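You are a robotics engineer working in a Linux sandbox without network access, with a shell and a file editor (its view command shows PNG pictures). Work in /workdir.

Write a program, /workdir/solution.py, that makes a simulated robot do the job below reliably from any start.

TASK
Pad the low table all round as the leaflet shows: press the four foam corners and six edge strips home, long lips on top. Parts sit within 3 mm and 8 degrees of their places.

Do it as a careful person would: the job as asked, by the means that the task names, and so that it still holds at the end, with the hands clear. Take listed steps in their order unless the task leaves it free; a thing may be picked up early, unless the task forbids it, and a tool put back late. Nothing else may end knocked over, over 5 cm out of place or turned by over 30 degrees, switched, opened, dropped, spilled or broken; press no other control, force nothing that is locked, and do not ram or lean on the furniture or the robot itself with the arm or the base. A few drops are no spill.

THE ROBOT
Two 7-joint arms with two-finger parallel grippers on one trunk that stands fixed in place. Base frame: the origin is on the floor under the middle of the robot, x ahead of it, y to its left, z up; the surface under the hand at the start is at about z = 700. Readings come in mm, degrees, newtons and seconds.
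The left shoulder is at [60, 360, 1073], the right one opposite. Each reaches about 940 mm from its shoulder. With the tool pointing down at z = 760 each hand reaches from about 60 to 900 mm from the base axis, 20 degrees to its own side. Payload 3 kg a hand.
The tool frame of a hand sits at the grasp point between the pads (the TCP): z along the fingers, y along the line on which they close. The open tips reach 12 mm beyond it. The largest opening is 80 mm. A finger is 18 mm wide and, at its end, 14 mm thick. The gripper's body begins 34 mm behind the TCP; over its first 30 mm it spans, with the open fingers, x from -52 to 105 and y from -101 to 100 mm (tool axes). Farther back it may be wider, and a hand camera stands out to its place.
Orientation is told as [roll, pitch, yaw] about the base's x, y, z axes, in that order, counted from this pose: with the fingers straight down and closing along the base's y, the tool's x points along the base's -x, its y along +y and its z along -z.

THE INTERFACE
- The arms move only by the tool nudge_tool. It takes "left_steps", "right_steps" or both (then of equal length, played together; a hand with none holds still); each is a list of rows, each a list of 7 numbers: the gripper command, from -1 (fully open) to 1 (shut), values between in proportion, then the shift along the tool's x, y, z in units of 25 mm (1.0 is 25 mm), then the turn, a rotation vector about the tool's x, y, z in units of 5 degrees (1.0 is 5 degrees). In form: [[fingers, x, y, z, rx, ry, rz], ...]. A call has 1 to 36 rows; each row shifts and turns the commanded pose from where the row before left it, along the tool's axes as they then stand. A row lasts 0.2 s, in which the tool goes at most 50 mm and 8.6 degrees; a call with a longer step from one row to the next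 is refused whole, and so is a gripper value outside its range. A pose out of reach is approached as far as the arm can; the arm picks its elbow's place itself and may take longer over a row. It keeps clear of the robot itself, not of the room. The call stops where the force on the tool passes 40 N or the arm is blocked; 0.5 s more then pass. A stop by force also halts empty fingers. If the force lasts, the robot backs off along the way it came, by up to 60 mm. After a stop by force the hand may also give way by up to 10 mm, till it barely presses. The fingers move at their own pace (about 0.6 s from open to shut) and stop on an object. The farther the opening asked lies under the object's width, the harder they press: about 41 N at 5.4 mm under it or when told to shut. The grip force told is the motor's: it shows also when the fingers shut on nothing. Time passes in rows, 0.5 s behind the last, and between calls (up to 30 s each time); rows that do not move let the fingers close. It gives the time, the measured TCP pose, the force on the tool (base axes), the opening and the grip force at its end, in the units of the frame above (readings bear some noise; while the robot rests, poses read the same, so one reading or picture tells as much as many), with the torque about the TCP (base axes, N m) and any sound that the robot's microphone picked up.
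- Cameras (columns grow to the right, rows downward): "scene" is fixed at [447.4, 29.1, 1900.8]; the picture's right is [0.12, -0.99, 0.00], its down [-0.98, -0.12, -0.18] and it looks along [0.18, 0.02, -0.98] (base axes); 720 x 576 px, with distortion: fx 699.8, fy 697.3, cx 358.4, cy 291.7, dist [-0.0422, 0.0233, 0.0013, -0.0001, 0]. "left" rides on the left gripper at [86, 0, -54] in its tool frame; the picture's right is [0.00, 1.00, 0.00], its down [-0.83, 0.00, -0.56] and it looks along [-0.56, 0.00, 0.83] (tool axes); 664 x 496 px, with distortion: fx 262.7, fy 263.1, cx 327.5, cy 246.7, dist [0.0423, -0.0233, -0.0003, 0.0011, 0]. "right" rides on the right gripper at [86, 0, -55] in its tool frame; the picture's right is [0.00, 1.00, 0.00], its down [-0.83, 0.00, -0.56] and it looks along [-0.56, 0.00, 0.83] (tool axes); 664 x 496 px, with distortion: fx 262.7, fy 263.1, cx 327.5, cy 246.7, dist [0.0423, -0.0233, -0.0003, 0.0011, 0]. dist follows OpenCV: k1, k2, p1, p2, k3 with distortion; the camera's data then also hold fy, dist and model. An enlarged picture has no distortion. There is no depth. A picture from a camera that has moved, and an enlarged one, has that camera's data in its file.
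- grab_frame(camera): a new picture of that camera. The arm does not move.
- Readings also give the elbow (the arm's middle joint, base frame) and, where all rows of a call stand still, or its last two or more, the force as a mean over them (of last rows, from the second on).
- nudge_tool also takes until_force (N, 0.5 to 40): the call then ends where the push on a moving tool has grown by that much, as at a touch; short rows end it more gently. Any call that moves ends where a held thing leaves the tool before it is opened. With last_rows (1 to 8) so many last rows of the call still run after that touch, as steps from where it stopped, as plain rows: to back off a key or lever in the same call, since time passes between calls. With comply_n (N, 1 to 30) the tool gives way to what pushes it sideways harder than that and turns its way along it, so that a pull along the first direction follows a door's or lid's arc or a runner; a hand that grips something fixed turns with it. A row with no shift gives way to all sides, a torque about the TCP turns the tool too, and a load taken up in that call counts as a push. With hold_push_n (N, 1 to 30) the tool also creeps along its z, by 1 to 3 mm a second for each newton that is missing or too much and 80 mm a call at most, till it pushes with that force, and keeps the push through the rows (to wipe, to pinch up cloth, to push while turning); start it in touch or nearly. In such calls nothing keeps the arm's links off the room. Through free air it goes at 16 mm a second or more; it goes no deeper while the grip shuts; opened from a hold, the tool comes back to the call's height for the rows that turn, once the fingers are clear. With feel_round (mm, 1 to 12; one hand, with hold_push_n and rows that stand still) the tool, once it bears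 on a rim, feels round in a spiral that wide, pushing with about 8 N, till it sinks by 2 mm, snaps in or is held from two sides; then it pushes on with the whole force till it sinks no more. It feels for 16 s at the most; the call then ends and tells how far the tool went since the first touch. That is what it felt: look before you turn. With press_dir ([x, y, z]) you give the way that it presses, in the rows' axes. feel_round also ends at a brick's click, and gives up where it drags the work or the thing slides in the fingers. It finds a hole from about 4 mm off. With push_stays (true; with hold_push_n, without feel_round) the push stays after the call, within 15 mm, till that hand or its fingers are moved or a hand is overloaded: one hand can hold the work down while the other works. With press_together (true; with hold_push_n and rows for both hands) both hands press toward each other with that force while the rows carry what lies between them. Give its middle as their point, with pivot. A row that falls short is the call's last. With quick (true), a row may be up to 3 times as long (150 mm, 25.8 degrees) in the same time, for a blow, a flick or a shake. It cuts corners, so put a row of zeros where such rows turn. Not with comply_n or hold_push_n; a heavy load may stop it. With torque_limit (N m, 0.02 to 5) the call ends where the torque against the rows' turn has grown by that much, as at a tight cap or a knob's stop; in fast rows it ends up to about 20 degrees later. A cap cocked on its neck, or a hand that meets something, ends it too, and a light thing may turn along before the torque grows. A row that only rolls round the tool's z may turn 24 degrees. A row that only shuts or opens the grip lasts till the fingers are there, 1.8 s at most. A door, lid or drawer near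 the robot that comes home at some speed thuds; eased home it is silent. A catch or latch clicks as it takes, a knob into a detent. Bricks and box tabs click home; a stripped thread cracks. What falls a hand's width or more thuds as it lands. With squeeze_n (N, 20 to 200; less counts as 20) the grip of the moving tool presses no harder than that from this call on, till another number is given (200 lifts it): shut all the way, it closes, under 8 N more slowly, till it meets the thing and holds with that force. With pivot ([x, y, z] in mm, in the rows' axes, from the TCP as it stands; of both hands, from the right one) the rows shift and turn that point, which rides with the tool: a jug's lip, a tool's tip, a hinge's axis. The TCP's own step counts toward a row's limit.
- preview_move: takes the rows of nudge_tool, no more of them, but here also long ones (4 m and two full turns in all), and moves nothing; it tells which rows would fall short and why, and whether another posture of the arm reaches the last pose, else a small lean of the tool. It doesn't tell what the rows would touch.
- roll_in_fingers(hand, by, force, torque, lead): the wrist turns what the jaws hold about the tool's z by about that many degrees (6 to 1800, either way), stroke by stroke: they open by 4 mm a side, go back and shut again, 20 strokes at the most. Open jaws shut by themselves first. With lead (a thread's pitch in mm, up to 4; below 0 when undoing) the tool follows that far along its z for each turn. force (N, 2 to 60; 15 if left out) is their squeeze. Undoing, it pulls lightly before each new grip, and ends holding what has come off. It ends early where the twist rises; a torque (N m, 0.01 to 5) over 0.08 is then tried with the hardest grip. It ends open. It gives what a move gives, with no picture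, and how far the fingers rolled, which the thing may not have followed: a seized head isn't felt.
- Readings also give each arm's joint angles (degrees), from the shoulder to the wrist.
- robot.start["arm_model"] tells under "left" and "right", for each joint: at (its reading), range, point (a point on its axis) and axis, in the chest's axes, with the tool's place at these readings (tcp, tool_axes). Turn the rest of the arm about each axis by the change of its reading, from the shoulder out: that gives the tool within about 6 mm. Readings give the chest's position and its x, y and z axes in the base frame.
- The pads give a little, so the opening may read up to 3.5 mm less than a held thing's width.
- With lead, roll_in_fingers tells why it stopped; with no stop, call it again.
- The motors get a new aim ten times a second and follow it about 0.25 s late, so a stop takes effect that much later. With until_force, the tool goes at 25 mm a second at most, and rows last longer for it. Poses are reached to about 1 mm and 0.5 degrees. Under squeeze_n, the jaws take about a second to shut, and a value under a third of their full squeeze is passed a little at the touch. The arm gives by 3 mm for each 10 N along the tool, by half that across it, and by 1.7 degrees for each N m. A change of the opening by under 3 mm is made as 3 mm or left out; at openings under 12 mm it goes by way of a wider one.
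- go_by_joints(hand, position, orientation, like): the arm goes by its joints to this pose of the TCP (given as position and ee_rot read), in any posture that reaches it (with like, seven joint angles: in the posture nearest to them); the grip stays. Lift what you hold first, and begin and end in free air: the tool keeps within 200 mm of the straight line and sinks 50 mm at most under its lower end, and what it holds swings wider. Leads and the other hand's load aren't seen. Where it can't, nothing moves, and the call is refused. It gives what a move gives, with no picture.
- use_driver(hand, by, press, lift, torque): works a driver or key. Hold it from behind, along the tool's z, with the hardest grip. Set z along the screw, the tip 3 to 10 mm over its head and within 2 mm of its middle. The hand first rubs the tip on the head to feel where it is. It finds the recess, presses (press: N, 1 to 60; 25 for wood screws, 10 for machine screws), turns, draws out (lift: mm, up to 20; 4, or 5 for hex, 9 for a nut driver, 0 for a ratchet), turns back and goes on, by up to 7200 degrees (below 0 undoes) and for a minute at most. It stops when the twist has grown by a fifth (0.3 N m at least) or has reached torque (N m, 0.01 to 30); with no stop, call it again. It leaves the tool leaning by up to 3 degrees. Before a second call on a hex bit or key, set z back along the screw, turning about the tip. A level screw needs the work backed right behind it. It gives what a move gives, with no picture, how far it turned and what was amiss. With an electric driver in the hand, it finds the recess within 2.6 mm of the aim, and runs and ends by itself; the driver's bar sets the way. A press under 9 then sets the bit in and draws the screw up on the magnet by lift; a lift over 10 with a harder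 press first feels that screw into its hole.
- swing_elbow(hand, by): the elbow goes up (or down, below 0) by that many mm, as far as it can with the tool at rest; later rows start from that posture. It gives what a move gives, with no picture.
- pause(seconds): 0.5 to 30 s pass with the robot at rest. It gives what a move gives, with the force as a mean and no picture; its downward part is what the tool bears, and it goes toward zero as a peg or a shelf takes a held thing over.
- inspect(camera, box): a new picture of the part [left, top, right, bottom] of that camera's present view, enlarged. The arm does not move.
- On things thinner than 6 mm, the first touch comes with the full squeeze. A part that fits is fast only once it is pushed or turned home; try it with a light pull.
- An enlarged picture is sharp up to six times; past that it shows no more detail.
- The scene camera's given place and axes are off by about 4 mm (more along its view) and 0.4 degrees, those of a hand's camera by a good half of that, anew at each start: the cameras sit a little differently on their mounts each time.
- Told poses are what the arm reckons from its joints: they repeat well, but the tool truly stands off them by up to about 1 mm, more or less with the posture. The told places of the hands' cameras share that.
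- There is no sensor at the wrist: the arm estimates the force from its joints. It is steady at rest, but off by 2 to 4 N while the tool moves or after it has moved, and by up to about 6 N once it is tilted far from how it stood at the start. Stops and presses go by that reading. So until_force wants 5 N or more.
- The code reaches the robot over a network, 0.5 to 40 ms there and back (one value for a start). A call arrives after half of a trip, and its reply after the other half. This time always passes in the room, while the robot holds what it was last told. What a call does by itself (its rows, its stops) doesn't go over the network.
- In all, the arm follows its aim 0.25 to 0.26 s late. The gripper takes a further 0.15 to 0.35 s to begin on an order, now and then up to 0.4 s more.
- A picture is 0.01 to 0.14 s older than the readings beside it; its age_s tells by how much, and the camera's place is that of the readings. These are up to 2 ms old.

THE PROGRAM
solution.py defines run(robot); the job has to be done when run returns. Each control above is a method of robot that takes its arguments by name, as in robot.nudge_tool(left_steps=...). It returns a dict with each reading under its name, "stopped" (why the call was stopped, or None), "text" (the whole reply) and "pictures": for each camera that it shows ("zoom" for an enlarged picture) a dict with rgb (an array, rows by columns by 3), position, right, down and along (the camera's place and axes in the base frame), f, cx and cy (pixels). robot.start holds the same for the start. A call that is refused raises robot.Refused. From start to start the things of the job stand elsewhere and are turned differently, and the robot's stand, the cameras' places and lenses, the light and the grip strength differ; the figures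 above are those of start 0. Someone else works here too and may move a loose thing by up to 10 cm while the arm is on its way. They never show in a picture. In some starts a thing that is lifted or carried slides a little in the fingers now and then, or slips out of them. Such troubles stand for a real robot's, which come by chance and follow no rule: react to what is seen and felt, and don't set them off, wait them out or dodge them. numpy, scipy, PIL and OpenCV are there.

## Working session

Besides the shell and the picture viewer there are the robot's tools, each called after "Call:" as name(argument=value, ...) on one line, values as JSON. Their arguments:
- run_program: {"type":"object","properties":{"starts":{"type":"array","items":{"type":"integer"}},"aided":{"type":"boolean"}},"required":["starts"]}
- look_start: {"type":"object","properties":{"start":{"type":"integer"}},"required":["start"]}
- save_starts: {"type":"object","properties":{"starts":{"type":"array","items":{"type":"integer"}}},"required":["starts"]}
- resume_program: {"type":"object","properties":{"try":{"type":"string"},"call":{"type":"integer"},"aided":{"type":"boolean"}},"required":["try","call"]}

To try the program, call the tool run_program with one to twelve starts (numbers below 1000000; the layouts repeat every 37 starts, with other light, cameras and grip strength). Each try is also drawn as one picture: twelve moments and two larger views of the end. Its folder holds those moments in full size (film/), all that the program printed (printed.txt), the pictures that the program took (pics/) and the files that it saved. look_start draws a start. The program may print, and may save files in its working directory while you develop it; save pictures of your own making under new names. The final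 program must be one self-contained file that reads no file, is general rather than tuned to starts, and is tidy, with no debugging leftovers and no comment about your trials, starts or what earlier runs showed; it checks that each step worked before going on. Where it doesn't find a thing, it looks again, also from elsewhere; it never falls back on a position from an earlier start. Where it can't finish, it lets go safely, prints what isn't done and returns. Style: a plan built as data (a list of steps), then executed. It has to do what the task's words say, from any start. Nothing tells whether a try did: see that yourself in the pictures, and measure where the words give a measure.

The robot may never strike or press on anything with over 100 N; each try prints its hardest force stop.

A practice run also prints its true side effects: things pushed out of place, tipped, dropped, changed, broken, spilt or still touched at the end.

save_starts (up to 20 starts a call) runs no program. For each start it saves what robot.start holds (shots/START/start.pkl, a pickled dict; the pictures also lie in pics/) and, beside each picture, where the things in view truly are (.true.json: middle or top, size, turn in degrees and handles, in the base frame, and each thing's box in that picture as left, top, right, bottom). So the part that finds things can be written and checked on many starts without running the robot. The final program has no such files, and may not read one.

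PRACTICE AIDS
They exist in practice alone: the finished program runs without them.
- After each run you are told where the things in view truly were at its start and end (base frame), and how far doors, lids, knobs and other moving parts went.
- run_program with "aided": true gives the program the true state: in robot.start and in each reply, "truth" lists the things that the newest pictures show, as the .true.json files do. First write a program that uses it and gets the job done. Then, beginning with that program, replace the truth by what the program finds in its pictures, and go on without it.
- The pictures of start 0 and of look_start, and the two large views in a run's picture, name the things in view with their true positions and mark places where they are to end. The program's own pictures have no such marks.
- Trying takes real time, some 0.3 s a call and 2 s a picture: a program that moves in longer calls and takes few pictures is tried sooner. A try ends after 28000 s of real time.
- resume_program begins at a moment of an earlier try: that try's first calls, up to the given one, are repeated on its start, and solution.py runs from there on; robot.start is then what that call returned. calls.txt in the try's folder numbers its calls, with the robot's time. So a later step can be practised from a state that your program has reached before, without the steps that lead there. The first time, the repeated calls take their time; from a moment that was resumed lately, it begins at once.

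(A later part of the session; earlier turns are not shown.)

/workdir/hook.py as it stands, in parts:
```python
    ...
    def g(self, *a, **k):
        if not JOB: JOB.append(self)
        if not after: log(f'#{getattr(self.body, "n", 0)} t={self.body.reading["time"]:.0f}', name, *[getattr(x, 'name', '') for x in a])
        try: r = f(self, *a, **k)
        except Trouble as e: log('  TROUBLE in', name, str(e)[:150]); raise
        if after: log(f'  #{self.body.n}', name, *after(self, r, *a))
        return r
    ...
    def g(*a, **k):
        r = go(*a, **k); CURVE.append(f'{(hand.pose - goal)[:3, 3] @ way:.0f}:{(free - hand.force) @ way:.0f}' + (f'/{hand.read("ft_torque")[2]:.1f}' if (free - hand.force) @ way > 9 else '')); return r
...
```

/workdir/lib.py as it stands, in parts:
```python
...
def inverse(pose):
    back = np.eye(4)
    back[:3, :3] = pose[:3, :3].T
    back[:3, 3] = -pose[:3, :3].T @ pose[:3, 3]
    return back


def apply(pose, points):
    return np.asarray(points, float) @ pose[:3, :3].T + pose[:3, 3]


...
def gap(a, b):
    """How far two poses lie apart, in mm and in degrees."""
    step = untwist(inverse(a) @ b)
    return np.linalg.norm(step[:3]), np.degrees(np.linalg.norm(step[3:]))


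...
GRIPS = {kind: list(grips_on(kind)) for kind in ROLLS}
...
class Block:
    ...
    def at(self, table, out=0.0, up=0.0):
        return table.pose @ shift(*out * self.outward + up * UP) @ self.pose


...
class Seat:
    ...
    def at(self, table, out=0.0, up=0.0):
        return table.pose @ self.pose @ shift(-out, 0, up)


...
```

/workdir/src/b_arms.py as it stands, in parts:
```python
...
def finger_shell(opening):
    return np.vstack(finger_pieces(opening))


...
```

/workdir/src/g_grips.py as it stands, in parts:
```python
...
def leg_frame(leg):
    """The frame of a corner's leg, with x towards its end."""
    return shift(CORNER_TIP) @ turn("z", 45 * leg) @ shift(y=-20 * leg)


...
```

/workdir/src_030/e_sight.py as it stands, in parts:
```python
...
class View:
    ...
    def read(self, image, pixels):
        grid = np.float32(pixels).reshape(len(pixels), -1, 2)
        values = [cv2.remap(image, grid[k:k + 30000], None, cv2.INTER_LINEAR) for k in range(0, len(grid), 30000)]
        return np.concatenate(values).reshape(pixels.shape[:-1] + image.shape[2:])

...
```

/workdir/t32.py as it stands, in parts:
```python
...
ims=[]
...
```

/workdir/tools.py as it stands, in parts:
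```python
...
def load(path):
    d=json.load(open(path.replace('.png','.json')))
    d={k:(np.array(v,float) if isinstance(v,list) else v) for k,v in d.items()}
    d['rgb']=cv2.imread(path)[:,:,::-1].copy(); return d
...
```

View /workdir/runs/034_start10/film.png

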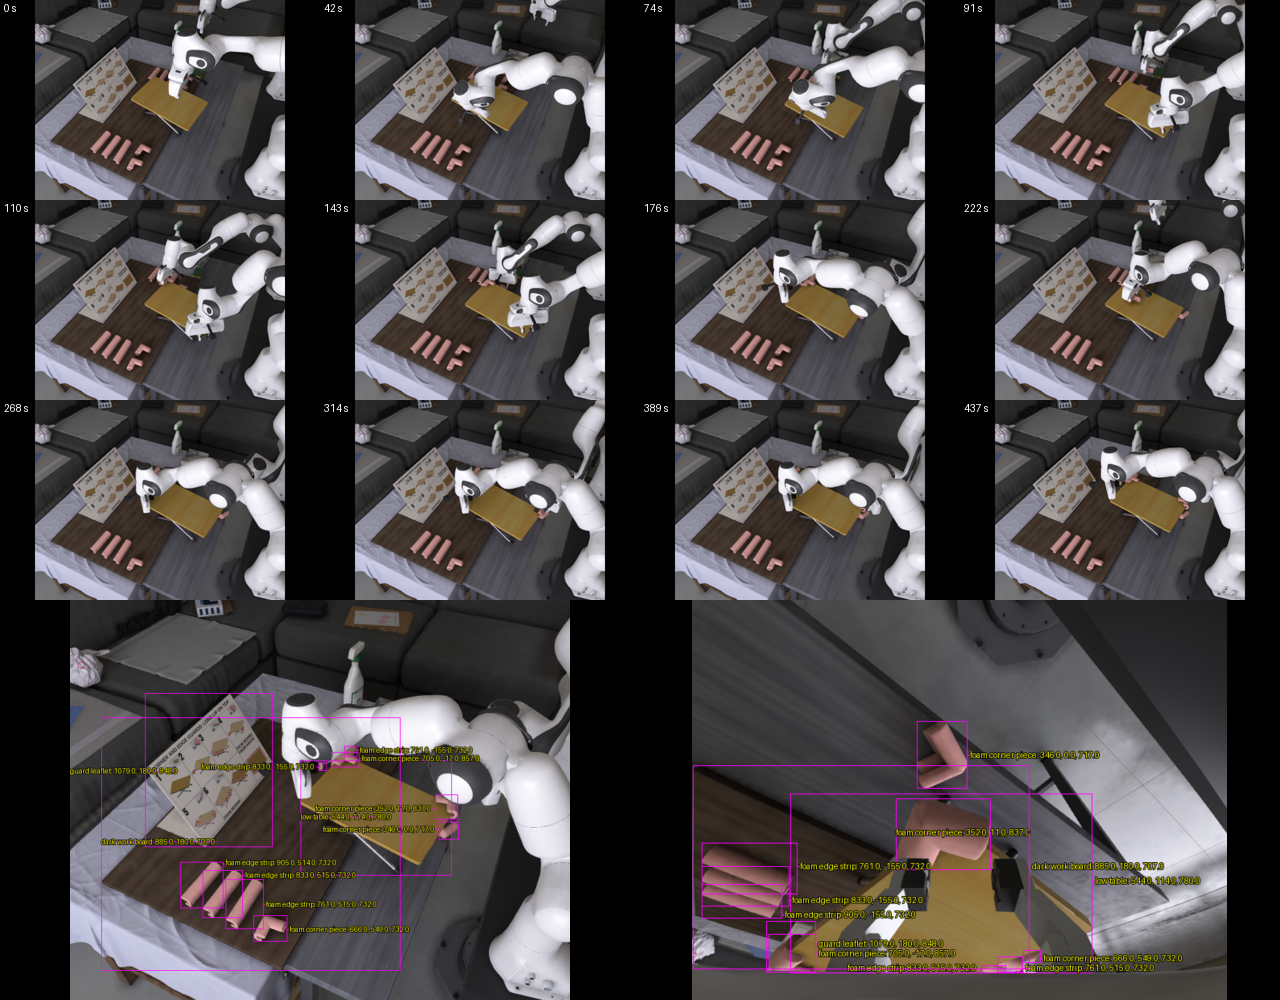

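```bash
cd /workdir && sed -n '/#163 take/,/#227 t/p' runs/034_start10/log.txt | cut -c1-420; python3 - <<'EOF'
import pickle,numpy as np
np.set_printoptions(precision=1,suppress=True,linewidth=200)
for r in pickle.load(open('/workdir/runs/034_start10/rec.pkl','rb')):
    if 160<r['n']<250:
        R=r['reading']; print(r['n'],r['hand'],R['left_position'],R['left_ee_rot'],R['left_opening'],[(t['centre'],t['yaw'],t['tilt']) for t in R['truth'] if 'table' in t['name']], R['right_position'])
EOF
```

```text
  #163 take_places block 4 err [0.9 3.5 4.9] dyaw -0.2 tilt 3.4/3
  #171 fit corner right ok 0.88 82 moved [ 1.6  0.9  0.9 -3.4 -3.9 -0.1] err [ 1.  -1.6 -0.4] dyaw -0.4 tilt 8.5/97 open 45.2 14.0N
  #171 fit table None ok 0.76 110 moved [ 1.8 -1.  -0.9  0.2 -0.3 -0.2] err [3.1 2.8 4. ] dyaw -0.3 tilt 3.7/3 
  #177 fit corner right ok 0.93 88 moved [-0.6  1.1  1.4 -0.3 -2.1 -0.3] err [ 0.1 -0.2 -0. ] dyaw -0.6 tilt 5.6/95 open 66.0 16.8N
  #177 fit table None ok 0.79 164 moved [ 2.  -0.7 -1.   0.2 -0.5  0.2] err [3.5 3.1 3.8] dyaw -0.0 tilt 4.0/3 
  #181 fit corner right ok 0.87 93 moved [-0.  -0.2 -0.3  0.1 -0.3 -0. ] err [ 1.3 -0.4  0.4] dyaw -0.1 tilt 4.3/94 open 66.0 17.5N
  #181 fit table None ok 0.69 174 moved [ 0.7 -0.6 -0.9  0.2 -0.4  0.1] err [1.5 1.1 4. ] dyaw 1.0 tilt 3.9/3 
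  #187 fit corner right ok 0.85 93 moved [ 0.1  0.2 -0.1  0.1 -0.1 -0. ] err [1.2 0.  0.2] dyaw -0.4 tilt 4.1/93 open 66.0 17.3N
  #187 fit table None ok 0.69 205 moved [ 0.2 -0.3 -0.5  0.3 -0.4  0.1] err [0.9 1.6 4.4] dyaw 0.9 tilt 3.8/3 
  #191 rest_on_top dz -1.72 [-0.2  0.   2.6]
    #192 stopped in row 5 (right hand): the force on the tool changed by as much as was asked; the commanded pose now l [] [-2.4, 1.7, 0.3] [-1.0, 0.7, 3.4]
    #206 stopped in row 2 (left hand): the held thing left the tool; the commanded pose is now the measured one [] [3.6, 1.7, -1.2] [-3.6, -0.7, 1.1]
  #222 push_home False past 6.81 F -23.41 [-21.8 -10.1   1.6] hold [20.7 12.6 -2.2] curve -21:-0 -21:4 -20:5 -18:6 -17:5 -15:4 -14:8 -12:6 -11:4 -10:8 -8:5 -6:6 -6:7 -4:7 -4:4 -2:6 -1:8 -1:11/-0.1 -1:13/-0.2 -0:15/-0.2 1:17/-0.2 1:19/-0.1 3:21/-0.1 3:23/-0.4 4:24/-0.4 5:26/-0.4 6:28/-0.3 7:29/-0.4 8:32/-0.4 7:23/-0.4
  #223 fit corner right ok 0.99 92 moved [-0.3  0.4  0.   0.5 -0.2  0.1] err [ 0.6  0.5 -0.2] dyaw -0.2 tilt 3.1/92 open 66.0 16.8N
  #223 fit table None FAIL 0.50 13 moved [0. 0. 0. 0. 0. 0.] err [ -4.3 -19.4   3.8] dyaw 1.9 tilt 3.8/3 
#225 t=324 press the other corner of the first long side right
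  #227 fit table None FAIL 0.31 57 moved [0. 0. 0. 0. 0. 0.] err [ 7.  36.8  3.7] dyaw -1.1 tilt 3.8/3 
  #227 fit table None FAIL 0.50 123 moved [0. 0. 0. 0. 0. 0.] err [-12.9  -1.3   4.3] dyaw 1.5 tilt 0.0/3 
  #227 fit table None FAIL 0.17 48 moved [0. 0. 0. 0. 0. 0.] err [-45.2  -0.4   4.3] dyaw 1.5 tilt 0.0/3 
  #227 fit table None FAIL 0.32 60 moved [0. 0. 0. 0. 0. 0.] err [23.3 -1.8  4.3] dyaw 1.5 tilt 0.0/3 
  TROUBLE in press the table is not where it was
  TROUBLE in pad the table is not where it was
T the table is not where it was
#227 t=331 recover
162 left [761.3, 256.4, 937.4] [2.2, 2.5, -143.5] 30.4 [([555.0, 156.0, 780.0], -8.0, 3)] [329.4, 48.1, 928.3]
163 right [761.3, 256.4, 937.4] [2.2, 2.5, -143.5] 30.4 [([555.0, 156.0, 780.0], -8.0, 3)] [329.4, 48.1, 928.3]
171 right [759.4, 253.1, 862.4] [2.6, 2.4, -143.4] 30.4 [([555.0, 156.0, 780.0], -8.0, 3)] [331.1, 50.7, 877.4]
177 right [759.4, 253.1, 862.3] [2.6, 2.4, -143.4] 30.4 [([555.0, 156.0, 780.0], -8.0, 3)] [335.6, 47.7, 851.0]
181 right [759.4, 253.1, 862.3] [2.6, 2.4, -143.4] 30.4 [([556.0, 158.0, 780.0], -9.0, 3)] [345.9, 53.6, 849.8]
187 right [759.5, 253.1, 862.3] [2.6, 2.4, -143.4] 30.7 [([556.0, 158.0, 780.0], -9.0, 3)] [344.6, 53.7, 849.7]
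223 right [769.4, 264.1, 864.3] [2.6, 3.7, -142.5] 27.7 [([564.0, 178.0, 781.0], -10.0, 3)] [366.5, 74.7, 847.3]
227 right [762.4, 255.4, 862.8] [2.6, 3.1, -143.2] 29.7 [([545.0, 124.0, 780.0], -7.0, 3)] [314.1, 47.1, 915.2]
232 left [656.4, 350.0, 1136.0] [-0.2, 24.2, 0.2] 79.9 [([545.0, 124.0, 780.0], -7.0, 3)] [657.6, -349.9, 1135.2]
233 right [656.4, 350.0, 1136.0] [-0.2, 24.2, 0.2] 79.9 [([545.0, 124.0, 780.0], -7.0, 3)] [657.6, -349.9, 1135.2]
236 left [749.9, 227.0, 940.7] [2.3, 3.0, -142.6] 31.7 [([545.0, 124.0, 780.0], -7.0, 3)] [304.8, 11.2, 915.4]
237 right [749.9, 227.0, 940.7] [2.3, 3.0, -142.6] 31.7 [([545.0, 124.0, 780.0], -7.0, 3)] [304.8, 11.2, 915.4]
244 right [746.3, 222.3, 856.7] [2.4, 1.4, -142.5] 29.0 [([545.0, 124.0, 780.0], -7.0, 3)] [305.1, 11.4, 914.9]
```

```bash
cd /workdir && cat t32.py; python3 - <<'EOF'
from off import *
R=Rec('runs/034_start10'); ims=[]
print(list(R.F.items())[:3], list(R.R)[:3])
for n,st in ((162,171),(163,171),(171,177),(177,181),(187,223),(223,223)):
    R.at(st); v=R.view(n); ims.append(overlay(v,R.room.things,1))
cv2.imwrite('pics/a.png',np.vstack([np.hstack(ims[k:k+3]) for k in range(0,len(ims),3)]))
EOF
```

```text
from off import *
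import sys
ims=[]
for a in sys.argv[1:]:
    run,n,x,y=a.split(':'); R=Rec('runs/'+run); v=R.at(int(n))
    p=v.pixels(apply(inverse(v.pose),(float(x),float(y),732))); c=np.clip(p,(110,110),v.size-110).astype(int)
    im=v.rgb[c[1]-110:c[1]+110,c[0]-110:c[0]+110,::-1]
    im=np.uint8(255*(np.clip(im,0,255)/255)**0.7)
    ims.append(cv2.resize(im,None,fx=2.2,fy=2.2,interpolation=cv2.INTER_CUBIC))
while len(ims)%4: ims.append(ims[0]*0)
cv2.imwrite('pics/a.png',np.vstack([np.hstack(ims[k:k+4]) for k in range(0,len(ims),4)]))
[(120, 'runs/034_start10/pics/139_right.png'), (121, 'runs/034_start10/pics/142_left.png'), (124, 'runs/034_start10/pics/143_right.png')] [120, 121, 124]
```

```bash
cd /workdir && python3 - <<'EOF'
s=open('off.py').read()
s=s.replace("key=lambda f:int(f.split('/')[-1].split('_')[0]))))","key=lambda f:int(f.split('/')[-1].split('_')[0]))[-len(s.R):]))")
open('off.py','w').write(s)
EOF
python3 - <<'EOF'
from off import *
R=Rec('runs/034_start10'); ims=[]
print(list(R.F.items())[:3], list(R.R)[:3])
for n,st in ((162,171),(163,171),(171,177),(177,181),(187,223),(223,223)):
    R.at(st); v=R.view(n); ims.append(overlay(v,R.room.things,1))
cv2.imwrite('pics/a.png',np.vstack([np.hstack(ims[k:k+3]) for k in range(0,len(ims),3)]))
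print([show6(c.pose) for c in R.room.cameras.values()])
R=Rec('runs/030_start10'); R.at(171) if 171 in R.R else None;print([show6(c.pose) for c in R.room.cameras.values()])
EOF
cat src/e_sight.py
```

```text
[(120, 'runs/034_start10/pics/142_left.png'), (121, 'runs/034_start10/pics/143_right.png'), (124, 'runs/034_start10/pics/147_left.png')] [120, 121, 124]
[array([ 0.3, -0.7,  0.5, -0.5,  0.1,  0.2]), array([-2.2, -1.5, -3.3, -0.1,  0.1, -0. ])]
[array([ 0. , -0.8,  0.4, -0.5,  0.1,  0.1]), array([-1.9, -1.1, -3.2, -0.1,  0.1, -0.1])]


# ---------------------------------------------------------------- seeing

PINK = np.array([0.29, 0.03])  # the foam's log red/green and log green/blue
FINGER = Solid(box_points((-9.5, -0.5, -8), (9.5, 15, 10), 99),
               np.vstack([box_points((-10, 4, -8), (10, 16, -5), 99), box_points((-11, 8, -36), (11, 28, -22), 99)]))
PALM = Solid(box_points((-14, -104, -70), (14, 104, -34), 999))


@dataclass(eq=False)
class Camera:
    """What has been learned about a camera: how its mount is off, and its colour cast."""
    pose: np.ndarray = field(default_factory=shift)
    cast: np.ndarray = field(default_factory=lambda: np.zeros(2))


class View:
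    """A picture without distortion, and where the robot was when it was taken."""

    def __init__(self, picture, camera, hands, owner):
        self.camera, self.owner = camera, owner
        self.focal = np.array([picture["f"], picture.get("fy", picture["f"])])
        self.centre = np.array([picture["cx"], picture["cy"]])
        matrix = np.r_[np.c_[np.diag(self.focal), self.centre], [[0, 0, 1]]]
        self.size = np.array(picture["rgb"].shape[1::-1])
        maps = cv2.initUndistortRectifyMap(matrix, np.array(picture["dist"]), None, matrix, self.size, cv2.CV_32FC1)
        self.rgb = cv2.remap(np.float32(picture["rgb"]), *maps, cv2.INTER_LINEAR, borderMode=cv2.BORDER_REPLICATE)
        self.told = shift(*picture["position"])
        self.told[:3, :3] = Rotation.from_matrix(np.c_[picture["right"], picture["down"], picture["along"]]).as_matrix()
        self.tools = {hand: hand.pose for hand in hands}
        self.openings = {hand: hand.opening for hand in hands}
        self.widths = {hand: hand.opening + 2 + 0.1 * hand.read("gripper_force") for hand in hands}
        self.beads = np.vstack([np.c_[hand.arm.spheres(hand.joints)[0], hand.arm.beads[:, 3]]
                                for hand in hands if hand is not owner])
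        self.classify()

    def chroma(self):
        logs = np.log(cv2.GaussianBlur(self.rgb, (0, 0), 0.7) + 4)
        return logs[..., :2] - logs[..., 1:]

    def learn_cast(self):
        """Takes the camera's colour cast from the bright foam in this picture."""
        chroma, bright = self.chroma(), self.rgb[..., 0]
        foam = (chroma[..., 0] - chroma[..., 1] > 0.13) & (chroma[..., 0] > 0.16) & (bright > 70)
        foam = cv2.erode(np.uint8(foam), np.ones((5, 5))) > 0
        if foam.sum() > 400:
            self.camera.cast = np.median(chroma[foam & (bright > np.median(bright[foam]))], axis=0) - PINK
            self.classify()

    def classify(self):
        """How much each pixel, from 0 to 1, has the foam's and the table's colour."""
        gains = np.float32(np.exp([-self.camera.cast[0], 0, self.camera.cast[1]]))
        red, green, blue = np.moveaxis(cv2.GaussianBlur(self.rgb, (0, 0), 0.8) * gains, 2, 0)
        pink = red - green - 0.8 * np.maximum(green - blue, 0)
        foam = pink[pink > 0.12 * green + 5]
        pink /= 0.8 * np.median(foam) if len(foam) > 200 else 0.2 * green.mean() + 4
        overexposed = self.rgb[..., 0] > 243
        for _ in range(12):
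            pink = np.where(overexposed, cv2.dilate(pink, np.ones((5, 5))), pink)
        yellow = np.minimum(green - blue - 0.8 * np.maximum(red - green, 0), 4 * (red - green) + 0.2 * green) / (0.2 * green + 6)
        shaded_yellow = np.minimum(np.log((green + 4) / (blue + 4)) - 0.36, np.log((red + 4) / (green + 4))) / 0.16
        self.colours = {"pink": np.clip(pink, 0, 1), "yellow": np.clip(np.maximum(yellow, shaded_yellow), 0, 1)}

    @property
    def pose(self):
        return self.told @ self.camera.pose

    def frame_of(self, thing):
        """Where the thing was, in the camera's frame."""
        if thing.carrier in self.tools:
            squash = np.diag([1, min(1, self.widths[thing.carrier] / thing.grip.width), 1, 1])
            return inverse(self.pose) @ self.tools[thing.carrier] @ squash @ thing.pose
        return inverse(self.pose) @ thing.place

    def pixels(self, points):
        """Where points of the camera's frame show."""
        return self.centre + self.focal * points[..., :2] / np.maximum(points[..., 2:], 1)

    def rays(self, pixels):
        return np.c_[(pixels - self.centre) / self.focal, np.ones(len(pixels))]

    def inside(self, pixels, margin=10):
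        return ((pixels > margin) & (pixels < self.size - 1 - margin)).all(axis=-1)

    def read(self, image, pixels):
        grid = np.float32(pixels).reshape(len(pixels), -1, 2)
        values = [cv2.remap(image, grid[k:k + 30000], None, cv2.INTER_LINEAR) for k in range(0, len(grid), 30000)]
        return np.concatenate(values).reshape(pixels.shape[:-1] + image.shape[2:])

    def robot_depth(self, rays):
        """How far along each ray the robot itself gets in the way."""
        centres = apply(inverse(self.pose), self.beads[:, :3])
        along = unit(rays) @ centres.T
        covered = ((centres ** 2).sum(axis=1) - along ** 2 < (self.beads[:, 3] + 8) ** 2) & (along > 0)
        depth = np.where(covered, along - self.beads[:, 3], np.inf).min(axis=1) / np.linalg.norm(rays, axis=1)
        if self.owner:
            tool, half = inverse(self.pose) @ self.tools[self.owner], self.openings[self.owner] / 2
            for solid, frame in ((PALM, tool), (FINGER, tool @ shift(y=half)),
                                 (FINGER, tool @ turn("z", 180) @ shift(y=half))):
                depth = np.minimum(depth, cast(solid, frame, rays)[0])
        return depth

    def render(self, pixels, things):
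        """For each pixel: the depth, the number of the thing that shows (-1 for none) and its normal."""
        rays = self.rays(pixels)
        hits = [cast(thing.solid, self.frame_of(thing), rays) for thing in things]
        depths, normals = map(np.array, zip(*hits))
        first, each = depths.argmin(axis=0), np.arange(len(rays))
        return depths[first, each], np.where(np.isfinite(depths[first, each]), first, -1), normals[first, each]

    def outline(self, thing, things):
        """Points of the thing where its colour should end in this picture, and the way across that edge."""
        frame = self.frame_of(thing)
        edges, outward = thing.solid.outline(np.linalg.inv(frame)[:3, 3])
        marks = np.cumsum(np.linalg.norm(edges[:, 1] - edges[:, 0], axis=1))
        along = np.arange(0.5, marks[-1], 3.0 if thing.kind == "table" else 2.0)
        edge = np.searchsorted(marks, along)
        way = unit(edges[edge, 1] - edges[edge, 0])
        points = edges[edge, 1] - way * (marks[edge] - along)[:, None]
        seen = apply(frame, points)
        pixels = self.pixels(seen)
        across = unit(self.pixels(apply(frame, points + 0.1 * way)) - pixels) @ [[0, 1], [-1, 0]]
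        across *= np.sign(((self.pixels(apply(frame, points + 0.1 * outward[edge])) - pixels) * across).sum(axis=1))[:, None]
        keep = np.flatnonzero((seen[:, 2] > 15) & self.inside(pixels, 12))
        keep = keep[np.unique((pixels[keep] // 4) @ (1, 999), return_index=True)[1]]
        if len(keep):
            probes = np.vstack([pixels[keep] + offset * across[keep] for offset in (-3, -0.7, 1, 3.5)])
            depth, shown, _ = self.render(probes, things)
            shown = shown.reshape(4, -1)
            alike = np.array([other.colour == thing.colour for other in things] + [False])
            front = depth.reshape(4, -1)[2:] > seen[keep, 2] - 15
            free = self.robot_depth(self.rays(probes)).reshape(4, -1) > seen[keep, 2] + 25
            keep = keep[(shown[:2] == things.index(thing)).all(axis=0) & ~alike[shown[2:]].any(axis=0)
                        & front.all(axis=0) & free.all(axis=0)]
        return points[keep], across[keep]

    def find_edges(self, pixels, across, colour, reach):
        """How far across each pixel the colour really ends, and whether it was found to end."""
        steps = np.arange(-reach - 3, reach + 4)
        line = self.read(self.colours[colour], pixels[:, None] + steps[:, None] * across[:, None])
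        sums = line[:, :-2] + line[:, 1:-1] + line[:, 2:]
        fall = (sums[:, :-4] - sums[:, 4:]) / 3
        best = (fall * np.exp(-0.5 * (steps[3:-3] / (1.5 * reach)) ** 2)).argmax(axis=1)
        offset = steps[3:-3][best].astype(float)
        fall, before = fall[np.arange(len(best)), best], sums[np.arange(len(best)), best] / 3
        found = (fall > np.maximum(0.5 * before, 0.25)) & self.inside(pixels + offset[:, None] * across)
        for span in (3.0, 2.0):
            fine = offset[:, None] + np.linspace(-span, span, 13)
            line = self.read(self.rgb, pixels[:, None] + fine[..., None] * across[:, None]) ** 1.6
            change = (np.diff(line, axis=1) ** 2).sum(axis=2) + 1e-6
            offset = (change * (fine[:, 1:] + fine[:, :-1]) / 2).sum(axis=1) / change.sum(axis=1)
        return offset, found


def cast(solid, frame, rays):
    back = np.linalg.inv(frame)
    depth, normals = solid.hit(back[:3, 3], rays @ back[:3, :3].T)
    return depth, normals @ frame[:3, :3].T


def pixel_slope(view, seen, across):
    """How many pixels each point goes across its edge for a millimetre along each of the camera's axes."""
    slope = across * view.focal / seen[:, 2:]
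    return np.c_[slope, -(slope * seen[:, :2]).sum(axis=1) / seen[:, 2]]


def match_edges(view, thing, things, reach, focus):
    """Points of the thing's outline, for each the line in the picture on which it should lie, and how much it counts."""
    points, across = view.outline(thing, things)
    if not len(points):
        return points, across, np.zeros(0), np.zeros(0), 0
    pixels = view.pixels(apply(view.frame_of(thing), points))
    offset, found = view.find_edges(pixels, across, thing.colour, reach)
    counts = np.ones(len(points))
    if focus is not None:
        counts /= 1 + (np.linalg.norm(apply(thing.place, points) - focus, axis=1) / 115) ** 4
    return points[found], across[found], ((pixels * across).sum(axis=1) + offset)[found], counts[found], counts.sum()


def fit(doubts, views, things, reaches=(12, 6, 3, 2), focus=None):
    """Moves things and camera mounts until the outlines lie on the pictures' edges, above all near the focus.

    doubts gives, for each that may move, how far it may be off along and about its own axes.
    Returns the share of the outlines that then fit, and how many points that are.
    """
    free = list(doubts)
    first = [item.pose for item in free]
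    weights = np.concatenate([1 / np.r_[doubt[:3], np.radians(doubt[3:])] for doubt in doubts.values()])
    moving = [thing for thing in things if thing.colour and (thing in doubts or thing.carrier in doubts)]
    for reach in reaches:
        edges = [(view, thing, *match_edges(view, thing, things, reach, focus)) for view in views for thing in moving]
        for _ in range(3):
            rows = [np.diag(weights)]
            errors = [weights * np.concatenate([untwist(inverse(a) @ item.pose) for a, item in zip(first, free)])]
            good = 0
            for view, thing, points, across, lines, counts, _ in edges:
                seen = apply(view.frame_of(thing), points)
                error = (view.pixels(seen) * across).sum(axis=1) - lines
                slope = pixel_slope(view, seen, across)
                row = np.zeros((len(points), len(weights)))
                for k, item in enumerate(free):
                    if item in (thing, thing.carrier, view.camera):
                        frame, sign = (shift(), -1) if item is view.camera else (view.frame_of(item), 1)
                        local = sign * slope @ frame[:3, :3]
                        row[:, 6 * k:6 * k + 6] = np.c_[local, np.cross(apply(inverse(frame), seen), local)]
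                trust = 0.5 * counts / np.sqrt(1 + (3 * error / reach) ** 2)
                rows.append(row * trust[:, None])
                errors.append(error * trust)
                good += counts @ (np.abs(error) < np.maximum(1.2, 0.7 * view.focal[0] / seen[:, 2]))
            step = np.linalg.lstsq(np.vstack(rows), -np.concatenate(errors), rcond=None)[0]
            for k, item in enumerate(free):
                item.pose = item.pose @ twist(step[6 * k:6 * k + 6])
    return good / max(sum(each[-1] for each in edges), 1), int(good)


# Straight pieces of the outline of a wide open finger, on the face that the camera sees (tool y, z).
FINGER_OUTLINE = [((44.0, 9.2), (52.5, 9.2)), ((54.5, 7.0), (54.5, -4.5)), ((56.8, -8.4), (66.0, -21.4))]


def align_camera(view):
    """Finds where a hand's camera sits from the open fingers against the table's top; tells whether they fit."""
    ends = np.array([[(9.0, side * y, z) for y, z in line] for line in FINGER_OUTLINE for side in (1, -1)])
    points = np.linspace(ends[:, 0], ends[:, 1], 10).reshape(-1, 3)
    inward = np.cross(np.tile(unit(ends[:, 1] - ends[:, 0]), (10, 1)), (1, 0, 0)) * np.sign(points[:, 1:2])
    for reach in (18, 18, 8, 3, 2):
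        tool = inverse(view.pose) @ view.tools[view.owner]
        seen = apply(tool, points)
        pixels = view.pixels(seen)
        along = unit(view.pixels(apply(tool, points + 0.1 * np.cross(inward, (1, 0, 0)))) - pixels)
        across = along @ [[0, 1], [-1, 0]]
        across *= np.sign(((view.pixels(apply(tool, points + 0.1 * inward)) - pixels) * across).sum(axis=1))[:, None]
        offset, found = view.find_edges(pixels, across, "yellow", reach)
        slope = pixel_slope(view, seen, across)
        step = least_squares(lambda x: np.r_[(slope @ x + offset)[found], x / 20], np.zeros(3), loss="soft_l1").x
        view.camera.pose = view.camera.pose @ shift(*step)
    return (found & (np.abs(offset) < 1)).mean() > 0.7
```

View /workdir/pics/a.png

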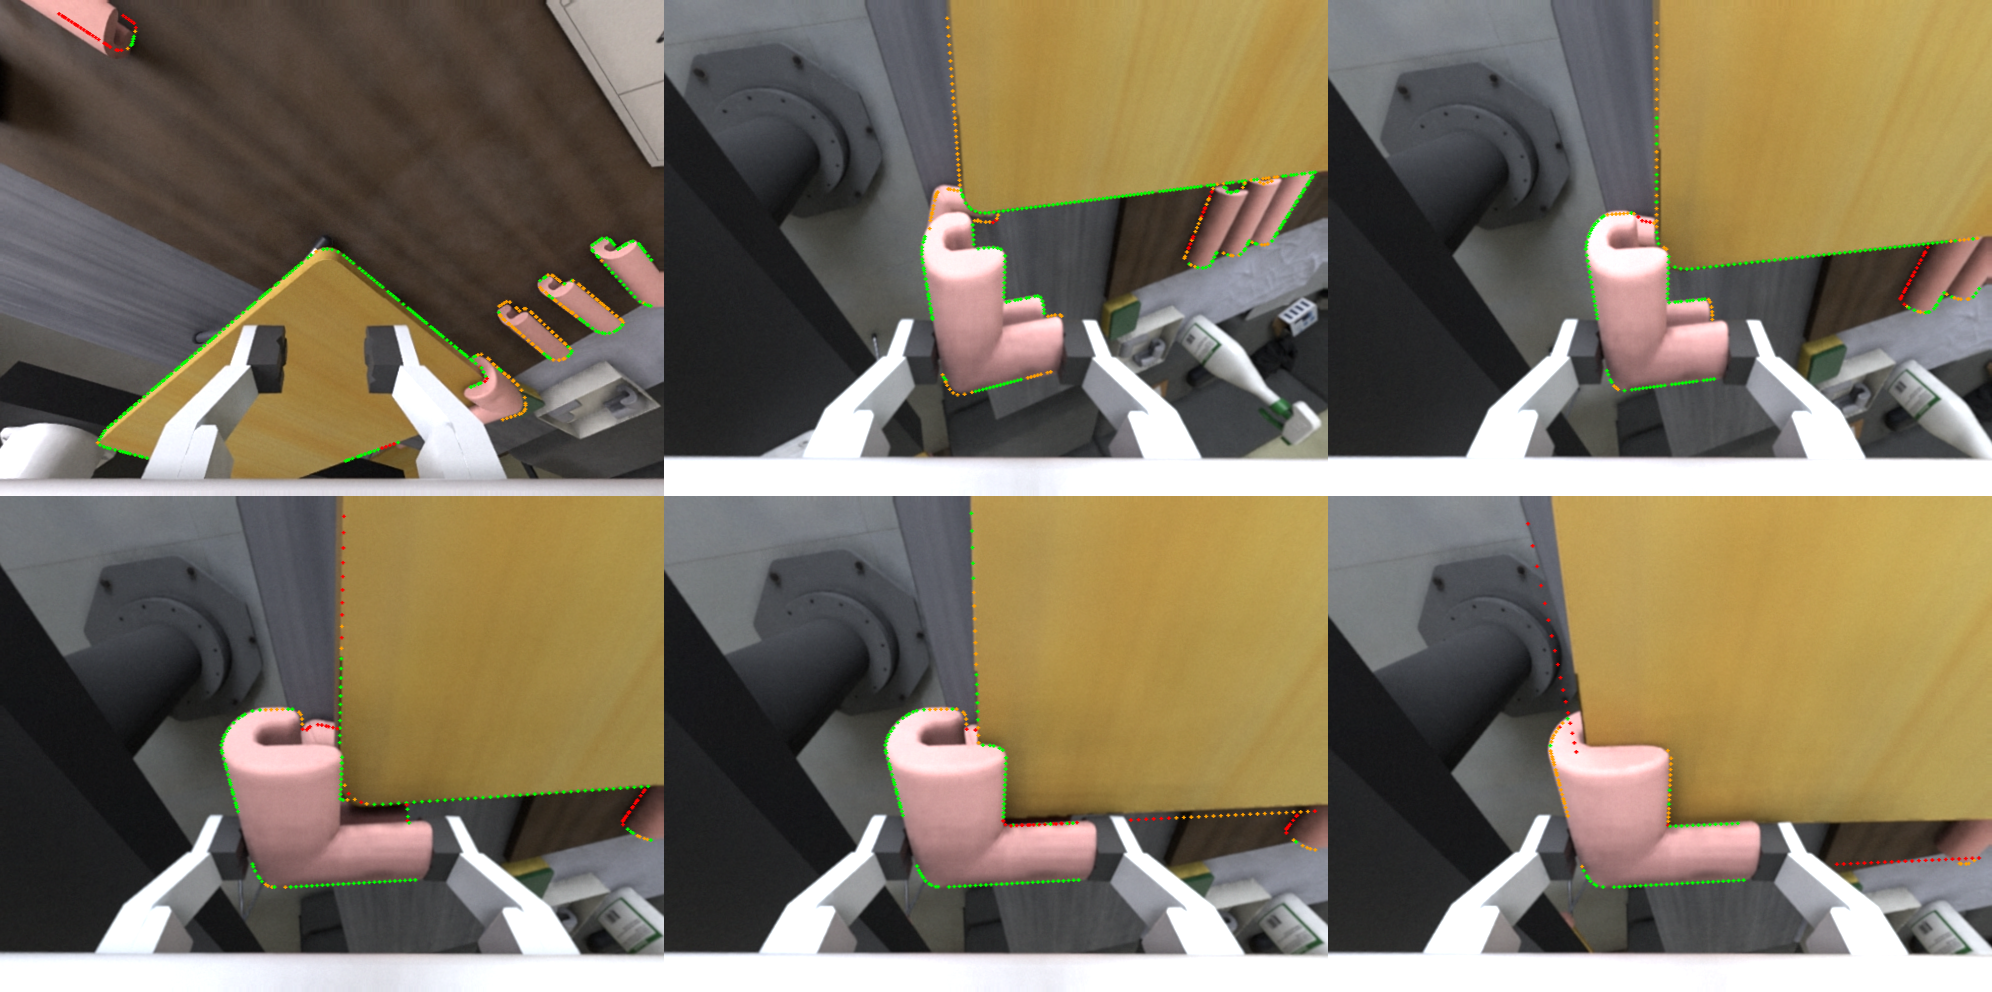

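```bash
cd /workdir && diff src_030/g_grips.py src/g_grips.py | head -12; grep -n "def finger_shell" -B3 -A14 src/b_arms.py; grep -n "def finger_pieces" -A8 src/b_arms.py; cat > t35.py <<'EOF'
from off import *
import sys
np.set_printoptions(precision=1,suppress=True,linewidth=200)
def clear(kind,pose,opening):
    p=apply(inverse(pose),finger_shell(opening))
    if kind=='strip': over=p[:,0]>-6.5
    else: over=np.all([apply(inverse(leg_frame(l)),p)[:,1]*-l>10.7-20 for l in (1,-1)],axis=0)
    return p[over,2].min()-5.8 if over.any() else 99
for run in sys.argv[1:]:
    out=[];last=None
    for r in pickle.load(open(f'runs/{run}/rec.pkl','rb')):
        for k,p,c,w in r['things']:
            if c in('left','right'):
                st=show6(w[0]@p) if isinstance(w,tuple) else np.zeros(6)
                key=(k,c)
                if last is None or r['n']-last>25: out.append(f'\n {r["n"]} {k[0]} {clear(k,inverse(w[0]),w[1]):.1f}:')
                last=r['n']; out.append(f'{clear(k,p,r["reading"][c+"_opening"]):.1f}/{np.linalg.norm(st[3:5]):.0f}')
    print(run,*out)
EOF
python3 t35.py 034_start10 033_start12 030_start30 030_start8 030_start22 030_start10
```

```text
6c6,7
< SQUEEZE = {"strip": 11.0, "corner": 20.0}  # how far the fingers squash the foam
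---
> SQUEEZE = {"strip": 19.0, "corner": 27.0}  # how far the fingers squash the foam
> ROLLS = {"strip": (0, 64, -86, -170), "corner": (0, 180)}  # the ways in which a guard can lie, upright first
14a16,18
>     @property
>     def opening(self):
>         return min(80.0, self.width + 14)
16,17d19
< def grip_on(kind, lean, rake, flip, leg=1, tip=7.0):
<     """A grip from above whose finger on the open side stays over the table's top.
26-    return finger + [piece * (1, -1, 1) for piece in finger]
27-
28-
29:def finger_shell(opening):
30-    return np.vstack(finger_pieces(opening))
31-
32-
33-# Points on the boxes that make up the gripper's body and its camera, in the tool frame.
34-HAND_PIECES = [box_points((-14, -102, -60), (14, 102, -34), 15), box_points((-31, -102, -100), (31, 102, -60), 21),
35-               box_points((-52, -16, -100), (-31, 16, -50), 17), box_points((68, -16, -76), (105, 16, -34), 15),
36-               box_points((31, -10, -115), (70, 10, -65), 20)]
37-HAND_SHELL = np.vstack(HAND_PIECES)
38-HAND_BEADS = np.vstack([beads((0, -76, -67), (0, 76, -67), 40), beads((-30, 0, -75), (-30, 0, -76), 30),
39-                        beads((86, 0, -54), (45, 0, -100), 27), beads((0, -18, -12), (0, 18, -12), 28),
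40-                        beads((0, 0, -125), (0, 0, -255), 52)])
41-
42-
43-class Arm:
21:def finger_pieces(opening):
22-    """Points on the boxes that make up both fingers, in the tool frame."""
23-    half = opening / 2
24-    finger = [box_points((-9, half, -6), (9, half + 14, FINGERTIP), 9),
25-              box_points((-10, half + 8, -34), (10, half + 26, -20), 10)]
26-    return finger + [piece * (1, -1, 1) for piece in finger]
27-
28-
29-def finger_shell(opening):
034_start10 
 140 c 2.0: -12.8/0 -12.8/0 -12.8/0 -1.7/5 -4.0/10 -6.1/12 -5.9/12 
 223 c 2.0: -5.8/12
033_start12 
 603 s 1.3: -0.7/0 -0.7/0 1.8/2 0.3/0 0.9/1 0.3/8 
 659 s -32.7: -32.2/0 3.2/2 3.2/2 -10.8/0 -11.7/7 
 714 s 1.6: -1.1/0 -1.1/0 0.3/2 2.9/2 3.0/3 0.8/3
030_start30 
 42 c 2.0: -0.4/0 -0.4/0 -0.4/1 1.3/2 1.6/2 1.3/2 
 97 c 1.8: -0.0/0 -0.0/0 -1.4/3 -0.5/3 0.0/2 -0.5/2 
 150 s 1.6: -0.1/0 -0.1/0 0.8/1 1.0/1 1.6/3 1.1/1 
 201 s 1.6: -0.0/0 -0.0/0 0.9/1 0.6/2 2.1/2 0.1/2 
 270 c 2.0: -0.4/0 -0.4/0 -2.0/4 -0.0/4 -1.0/4 -0.8/4 
 329 c 2.0: -0.3/0 -0.3/0 -2.3/7 -3.4/9 -4.6/10 -4.5/10 -3.7/10 
 455 s 1.6: -0.1/0 -0.1/0 0.3/4 0.1/4 0.4/4 0.0/9 
 512 s 1.6: -0.1/0 -0.1/0 1.2/1 0.7/1 2.3/1 1.1/1 
 576 s 1.6: -0.1/0 -0.1/0 1.8/1 1.0/1 2.9/2 2.4/1 
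 634 s 1.6: -0.1/0 -0.1/0 2.2/0 1.8/1 4.0/3 2.6/2
030_start8 
 43 c 2.0: -0.3/0 -0.3/0 -2.2/7 -3.9/10 -4.2/11 -4.9/11 -4.9/11 
 168 c 1.8: 0.0/0 0.0/0 -0.7/3 -0.3/3 -0.6/3 -0.4/3 
 226 s 1.6: -0.0/0 -0.0/0 1.4/3 1.4/2 2.2/2 2.1/5 
 290 s 1.6: -0.1/0 -0.1/0 1.3/1 0.5/1 1.3/1 2.0/1 
 351 c 2.0: -0.4/0 -0.4/0 -12.9/3 2.0/3 1.5/3 1.1/1 
 408 c 2.0: -0.5/0 -0.5/0 -2.4/1 0.9/1 -0.8/1 -0.7/1 
 461 s 1.6: -0.0/0 -0.0/0 1.4/2 1.5/3 2.5/2 1.4/1 
 511 s 1.6: -0.2/0 -0.2/0 -0.3/9 -0.1/0 -0.1/0 1.6/1 2.1/4 4.2/5 3.4/4 
 590 s 1.6: -0.1/0 -0.1/0 1.2/3 1.4/3 2.0/2 0.9/1 
 645 s 1.6: -0.1/0 -0.1/0 1.1/2 1.3/1 1.9/2 1.5/0
030_start22 
 27 c 2.0: -0.3/0 -0.3/0 -2.2/3 0.0/3 -0.2/3 -0.2/3 
 85 c 2.0: -0.3/0 -0.3/0 -1.5/4 -0.1/4 -0.9/7 -0.9/8 
 150 s 1.6: -0.1/0 -0.1/0 0.4/1 0.5/1 1.3/2 1.0/0 
 210 s 1.6: -0.0/0 -0.0/0 1.4/1 1.2/1 2.0/1 1.8/0 
 266 c 1.8: 0.1/0 0.1/0 -1.3/2 0.8/2 -0.4/1 -0.7/2 
 325 c 1.8: 0.1/0 0.1/0 -0.2/2 1.5/2 -0.5/5 -0.4/5 
 389 s 1.6: 0.0/0 0.0/0 0.2/3 -0.3/3 0.7/3 1.1/1 
 449 s 1.6: -0.1/0 -0.1/0 1.3/1 1.2/1 2.3/2 0.7/0 
 508 s 1.6: -0.0/0 -0.0/0 0.2/5 1.4/2 2.6/1 1.3/1 
 560 s 1.6: 0.0/0 0.0/0 1.4/2 1.8/3 2.6/2 1.6/1
030_start10 
 41 c 2.0: -0.4/0 -0.4/0 -0.9/3 1.9/2 0.7/4 0.5/4 
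 100 c 2.0: -0.3/0 -0.3/0 0.1/3 1.7/3 0.7/4 0.5/4 
 185 s 1.6: -0.0/0 -0.0/0 1.4/3 1.5/3 3.2/3 1.8/2
```

```bash
cd /workdir && cat > t36.py <<'EOF'
from off import *
import sys
np.set_printoptions(precision=1,suppress=True,linewidth=200)
opts=list(itertools.product((11, 15), (-10, 0, 15, 30), (1, -1), (1, -1)))
rows=[]
for run in sorted(glob.glob(sys.argv[1])):
    cur=None
    for r in pickle.load(open(f'{run}/rec.pkl','rb')):
        held=[t for t in r['things'] if t[2] in('left','right') and t[0]=='corner']
        if held:
            k,p,c,w=held[0]; i=int(np.argmin([sum(gap(g.pose,w[0])) for g in GRIPS['corner']])); lf=leg_frame(opts[i][3])
            st=show6(inverse(lf)@w[0]@p@lf)*np.array([1,opts[i][3],1,opts[i][3],1,opts[i][3]])
            if cur is None: cur=[opts[i],run[5:],r['n'],[]]; rows.append(cur)
            cur[3].append((st,r['reading'][c+'_opening'],r['reading'][c+'_gripper_force']))
        else: cur=None
for o,run,n,L in sorted(rows,key=lambda x:(x[0][0],x[0][1],x[0][2]*x[0][3])):
    if len(L)>4: print(o[:2],o[2]*o[3],run,n,'pitch',[round(l[0][4]) for l in L[2:]],'last',L[-1][0],[f'{l[1]:.0f}/{l[2]:.0f}' for l in (L[0],L[-1])])
EOF
python3 t36.py 'runs/03[04]_*'
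```

```text
(11, -10) 1 030_start16 342 pitch [1, 1, 1, 0] last [-1.5  0.3  1.2  0.8  0.4  0.8] ['51/6', '68/17']
(11, -10) 1 030_start22 325 pitch [0, 0, -3, -4] last [-0.3  3.  -1.8  2.9 -3.7  1.2] ['51/6', '66/24']
(11, 0) -1 030_start16 48 pitch [-2, -2, -2, -2] last [ 0.4 -1.  -1.   0.9 -1.9 -0.5] ['50/5', '67/20']
(11, 0) -1 030_start23 89 pitch [-1, -1, 0, 0] last [ 1.3 -0.2  0.7  0.8  0.1 -0.4] ['50/6', '67/17']
(11, 0) 1 030_start22 266 pitch [-1, 0, -1, -1] last [-1.5  1.   1.   1.2 -1.  -0. ] ['51/6', '67/24']
(11, 0) 1 030_start23 38 pitch [0, 0, -1, -1] last [-1.2 -0.8  0.9  1.  -1.   1.5] ['50/6', '67/17']
(11, 0) 1 030_start36 39 pitch [0, 0, -1, -1] last [-0.2  0.2  0.9  0.8 -0.8  0.6] ['51/7', '67/22']
(11, 0) 1 030_start4 101 pitch [0, 0, -1, -1] last [-1.9 -0.2 -0.6  0.7 -1.   1.1] ['50/6', '67/20']
(11, 15) -1 030_start12 97 pitch [-2, -2, -2, -2] last [-0.3  0.3 -1.2  1.2 -1.9  0.5] ['50/7', '67/21']
(11, 15) 1 030_start30 97 pitch [-1, -1, -2, -2] last [ 0.2  0.3 -0.5 -0.1 -2.2 -0.8] ['50/8', '67/22']
(11, 15) 1 030_start32 103 pitch [-5, -6, -5, -5] last [ 0.1 -0.6 -3.4  0.2 -5.  -1.1] ['50/8', '66/22']
(11, 15) 1 030_start8 168 pitch [-1, -2, -3, -3] last [ 0.8 -1.  -1.5  0.1 -3.1 -0.2] ['50/7', '67/23']
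(15, -10) 1 030_start10 41 pitch [-2, -2, -3, -3] last [ 1.3  0.8 -2.3  1.6 -3.3  1.8] ['51/8', '67/17']
(15, -10) 1 030_start10 100 pitch [-2, -2, -3, -3] last [ 2.  -0.3 -2.3  1.6 -3.3  1.9] ['51/7', '67/17']
(15, -10) 1 030_start12 43 pitch [-3, -3, -3, -2] last [ 0.4 -0.1 -1.9 -0.2 -2.4 -0.1] ['50/6', '68/23']
(15, -10) 1 030_start22 27 pitch [-3, -3, -3, -3] last [ 0.6  0.5 -1.1  0.7 -2.7  1.8] ['51/5', '67/24']
(15, -10) 1 030_start30 42 pitch [-1, -1, -1, -1] last [ 0.7 -0.4 -0.2  1.7 -0.8  0.8] ['50/6', '68/21']
(15, -10) 1 030_start32 39 pitch [-3, -3, -3, -3] last [-0.   0.2 -1.1  2.5 -3.1  1.7] ['50/7', '67/21']
(15, 0) 1 030_start36 103 pitch [-1, -1, -1, -1] last [ 0.   0.9  0.1  0.6 -1.   0.1] ['51/7', '68/21']
(15, 0) 1 030_start4 44 pitch [-3, -2, -4, -4] last [ 1.1  0.2 -3.1  0.2 -3.9  0.8] ['50/6', '66/15']
(15, 0) 1 030_start8 408 pitch [0, 0, -1, -1] last [ 0.2 -0.4  1.   0.7 -1.2  0.7] ['50/6', '68/21']
(15, 0) 1 034_start10 162 pitch [-5, -10, -12, -12, -12] last [  2.4  -0.7  -6.1   0.6 -11.8   0.3] ['45/14', '66/17']
(15, 15) 1 030_start12 330 pitch [-5, -4, -5, -6] last [ 0.  -2.  -4.3 -0.7 -5.6 -0. ] ['50/6', '67/22']
(15, 15) 1 030_start16 112 pitch [-3, -3, -3, -4] last [ 0.1  1.4 -1.8 -1.3 -3.7 -0.8] ['51/6', '68/18']
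(15, 15) 1 030_start16 421 pitch [-1, -2, -2, -2] last [-1.1  0.3  0.2  1.1 -1.5 -0.1] ['51/6', '68/18']
(15, 15) 1 030_start22 85 pitch [-4, -4, -7, -8] last [ 2.2 -0.5 -6.1 -1.8 -7.7 -0.6] ['52/5', '67/24']
(15, 15) 1 030_start30 270 pitch [-3, -3, -4, -4] last [ 1.2  0.9 -1.8 -0.9 -3.7 -0.3] ['51/6', '67/21']
(15, 15) 1 030_start32 371 pitch [-4, -6, -8, -8] last [ 1.9  1.6 -5.5 -1.5 -7.9 -0.5] ['50/7', '66/21']
(15, 15) 1 030_start8 351 pitch [0, -1, 0, -1] last [-0.8 -0.1 -0.1  1.3 -0.5  0.3] ['51/7', '68/21']
(15, 30) -1 030_start12 411 pitch [-3, -4, -4, -4] last [ 0.2 -3.5 -3.6 -0.4 -4.2  1.1] ['50/6', '68/21']
(15, 30) -1 030_start30 329 pitch [-7, -9, -10, -10, -10] last [  1.6   2.   -6.4  -0.2 -10.1   0.6] ['51/5', '66/18']
(15, 30) -1 030_start32 458 pitch [-4, -5, -1, -1] last [-1.1  1.7 -1.6 -3.6 -0.9 -1.3] ['51/7', '68/21']
(15, 30) -1 030_start8 43 pitch [-6, -10, -11, -11, -11] last [  1.2   0.   -6.5  -0.9 -11.2   1.1] ['51/6', '66/22']
```

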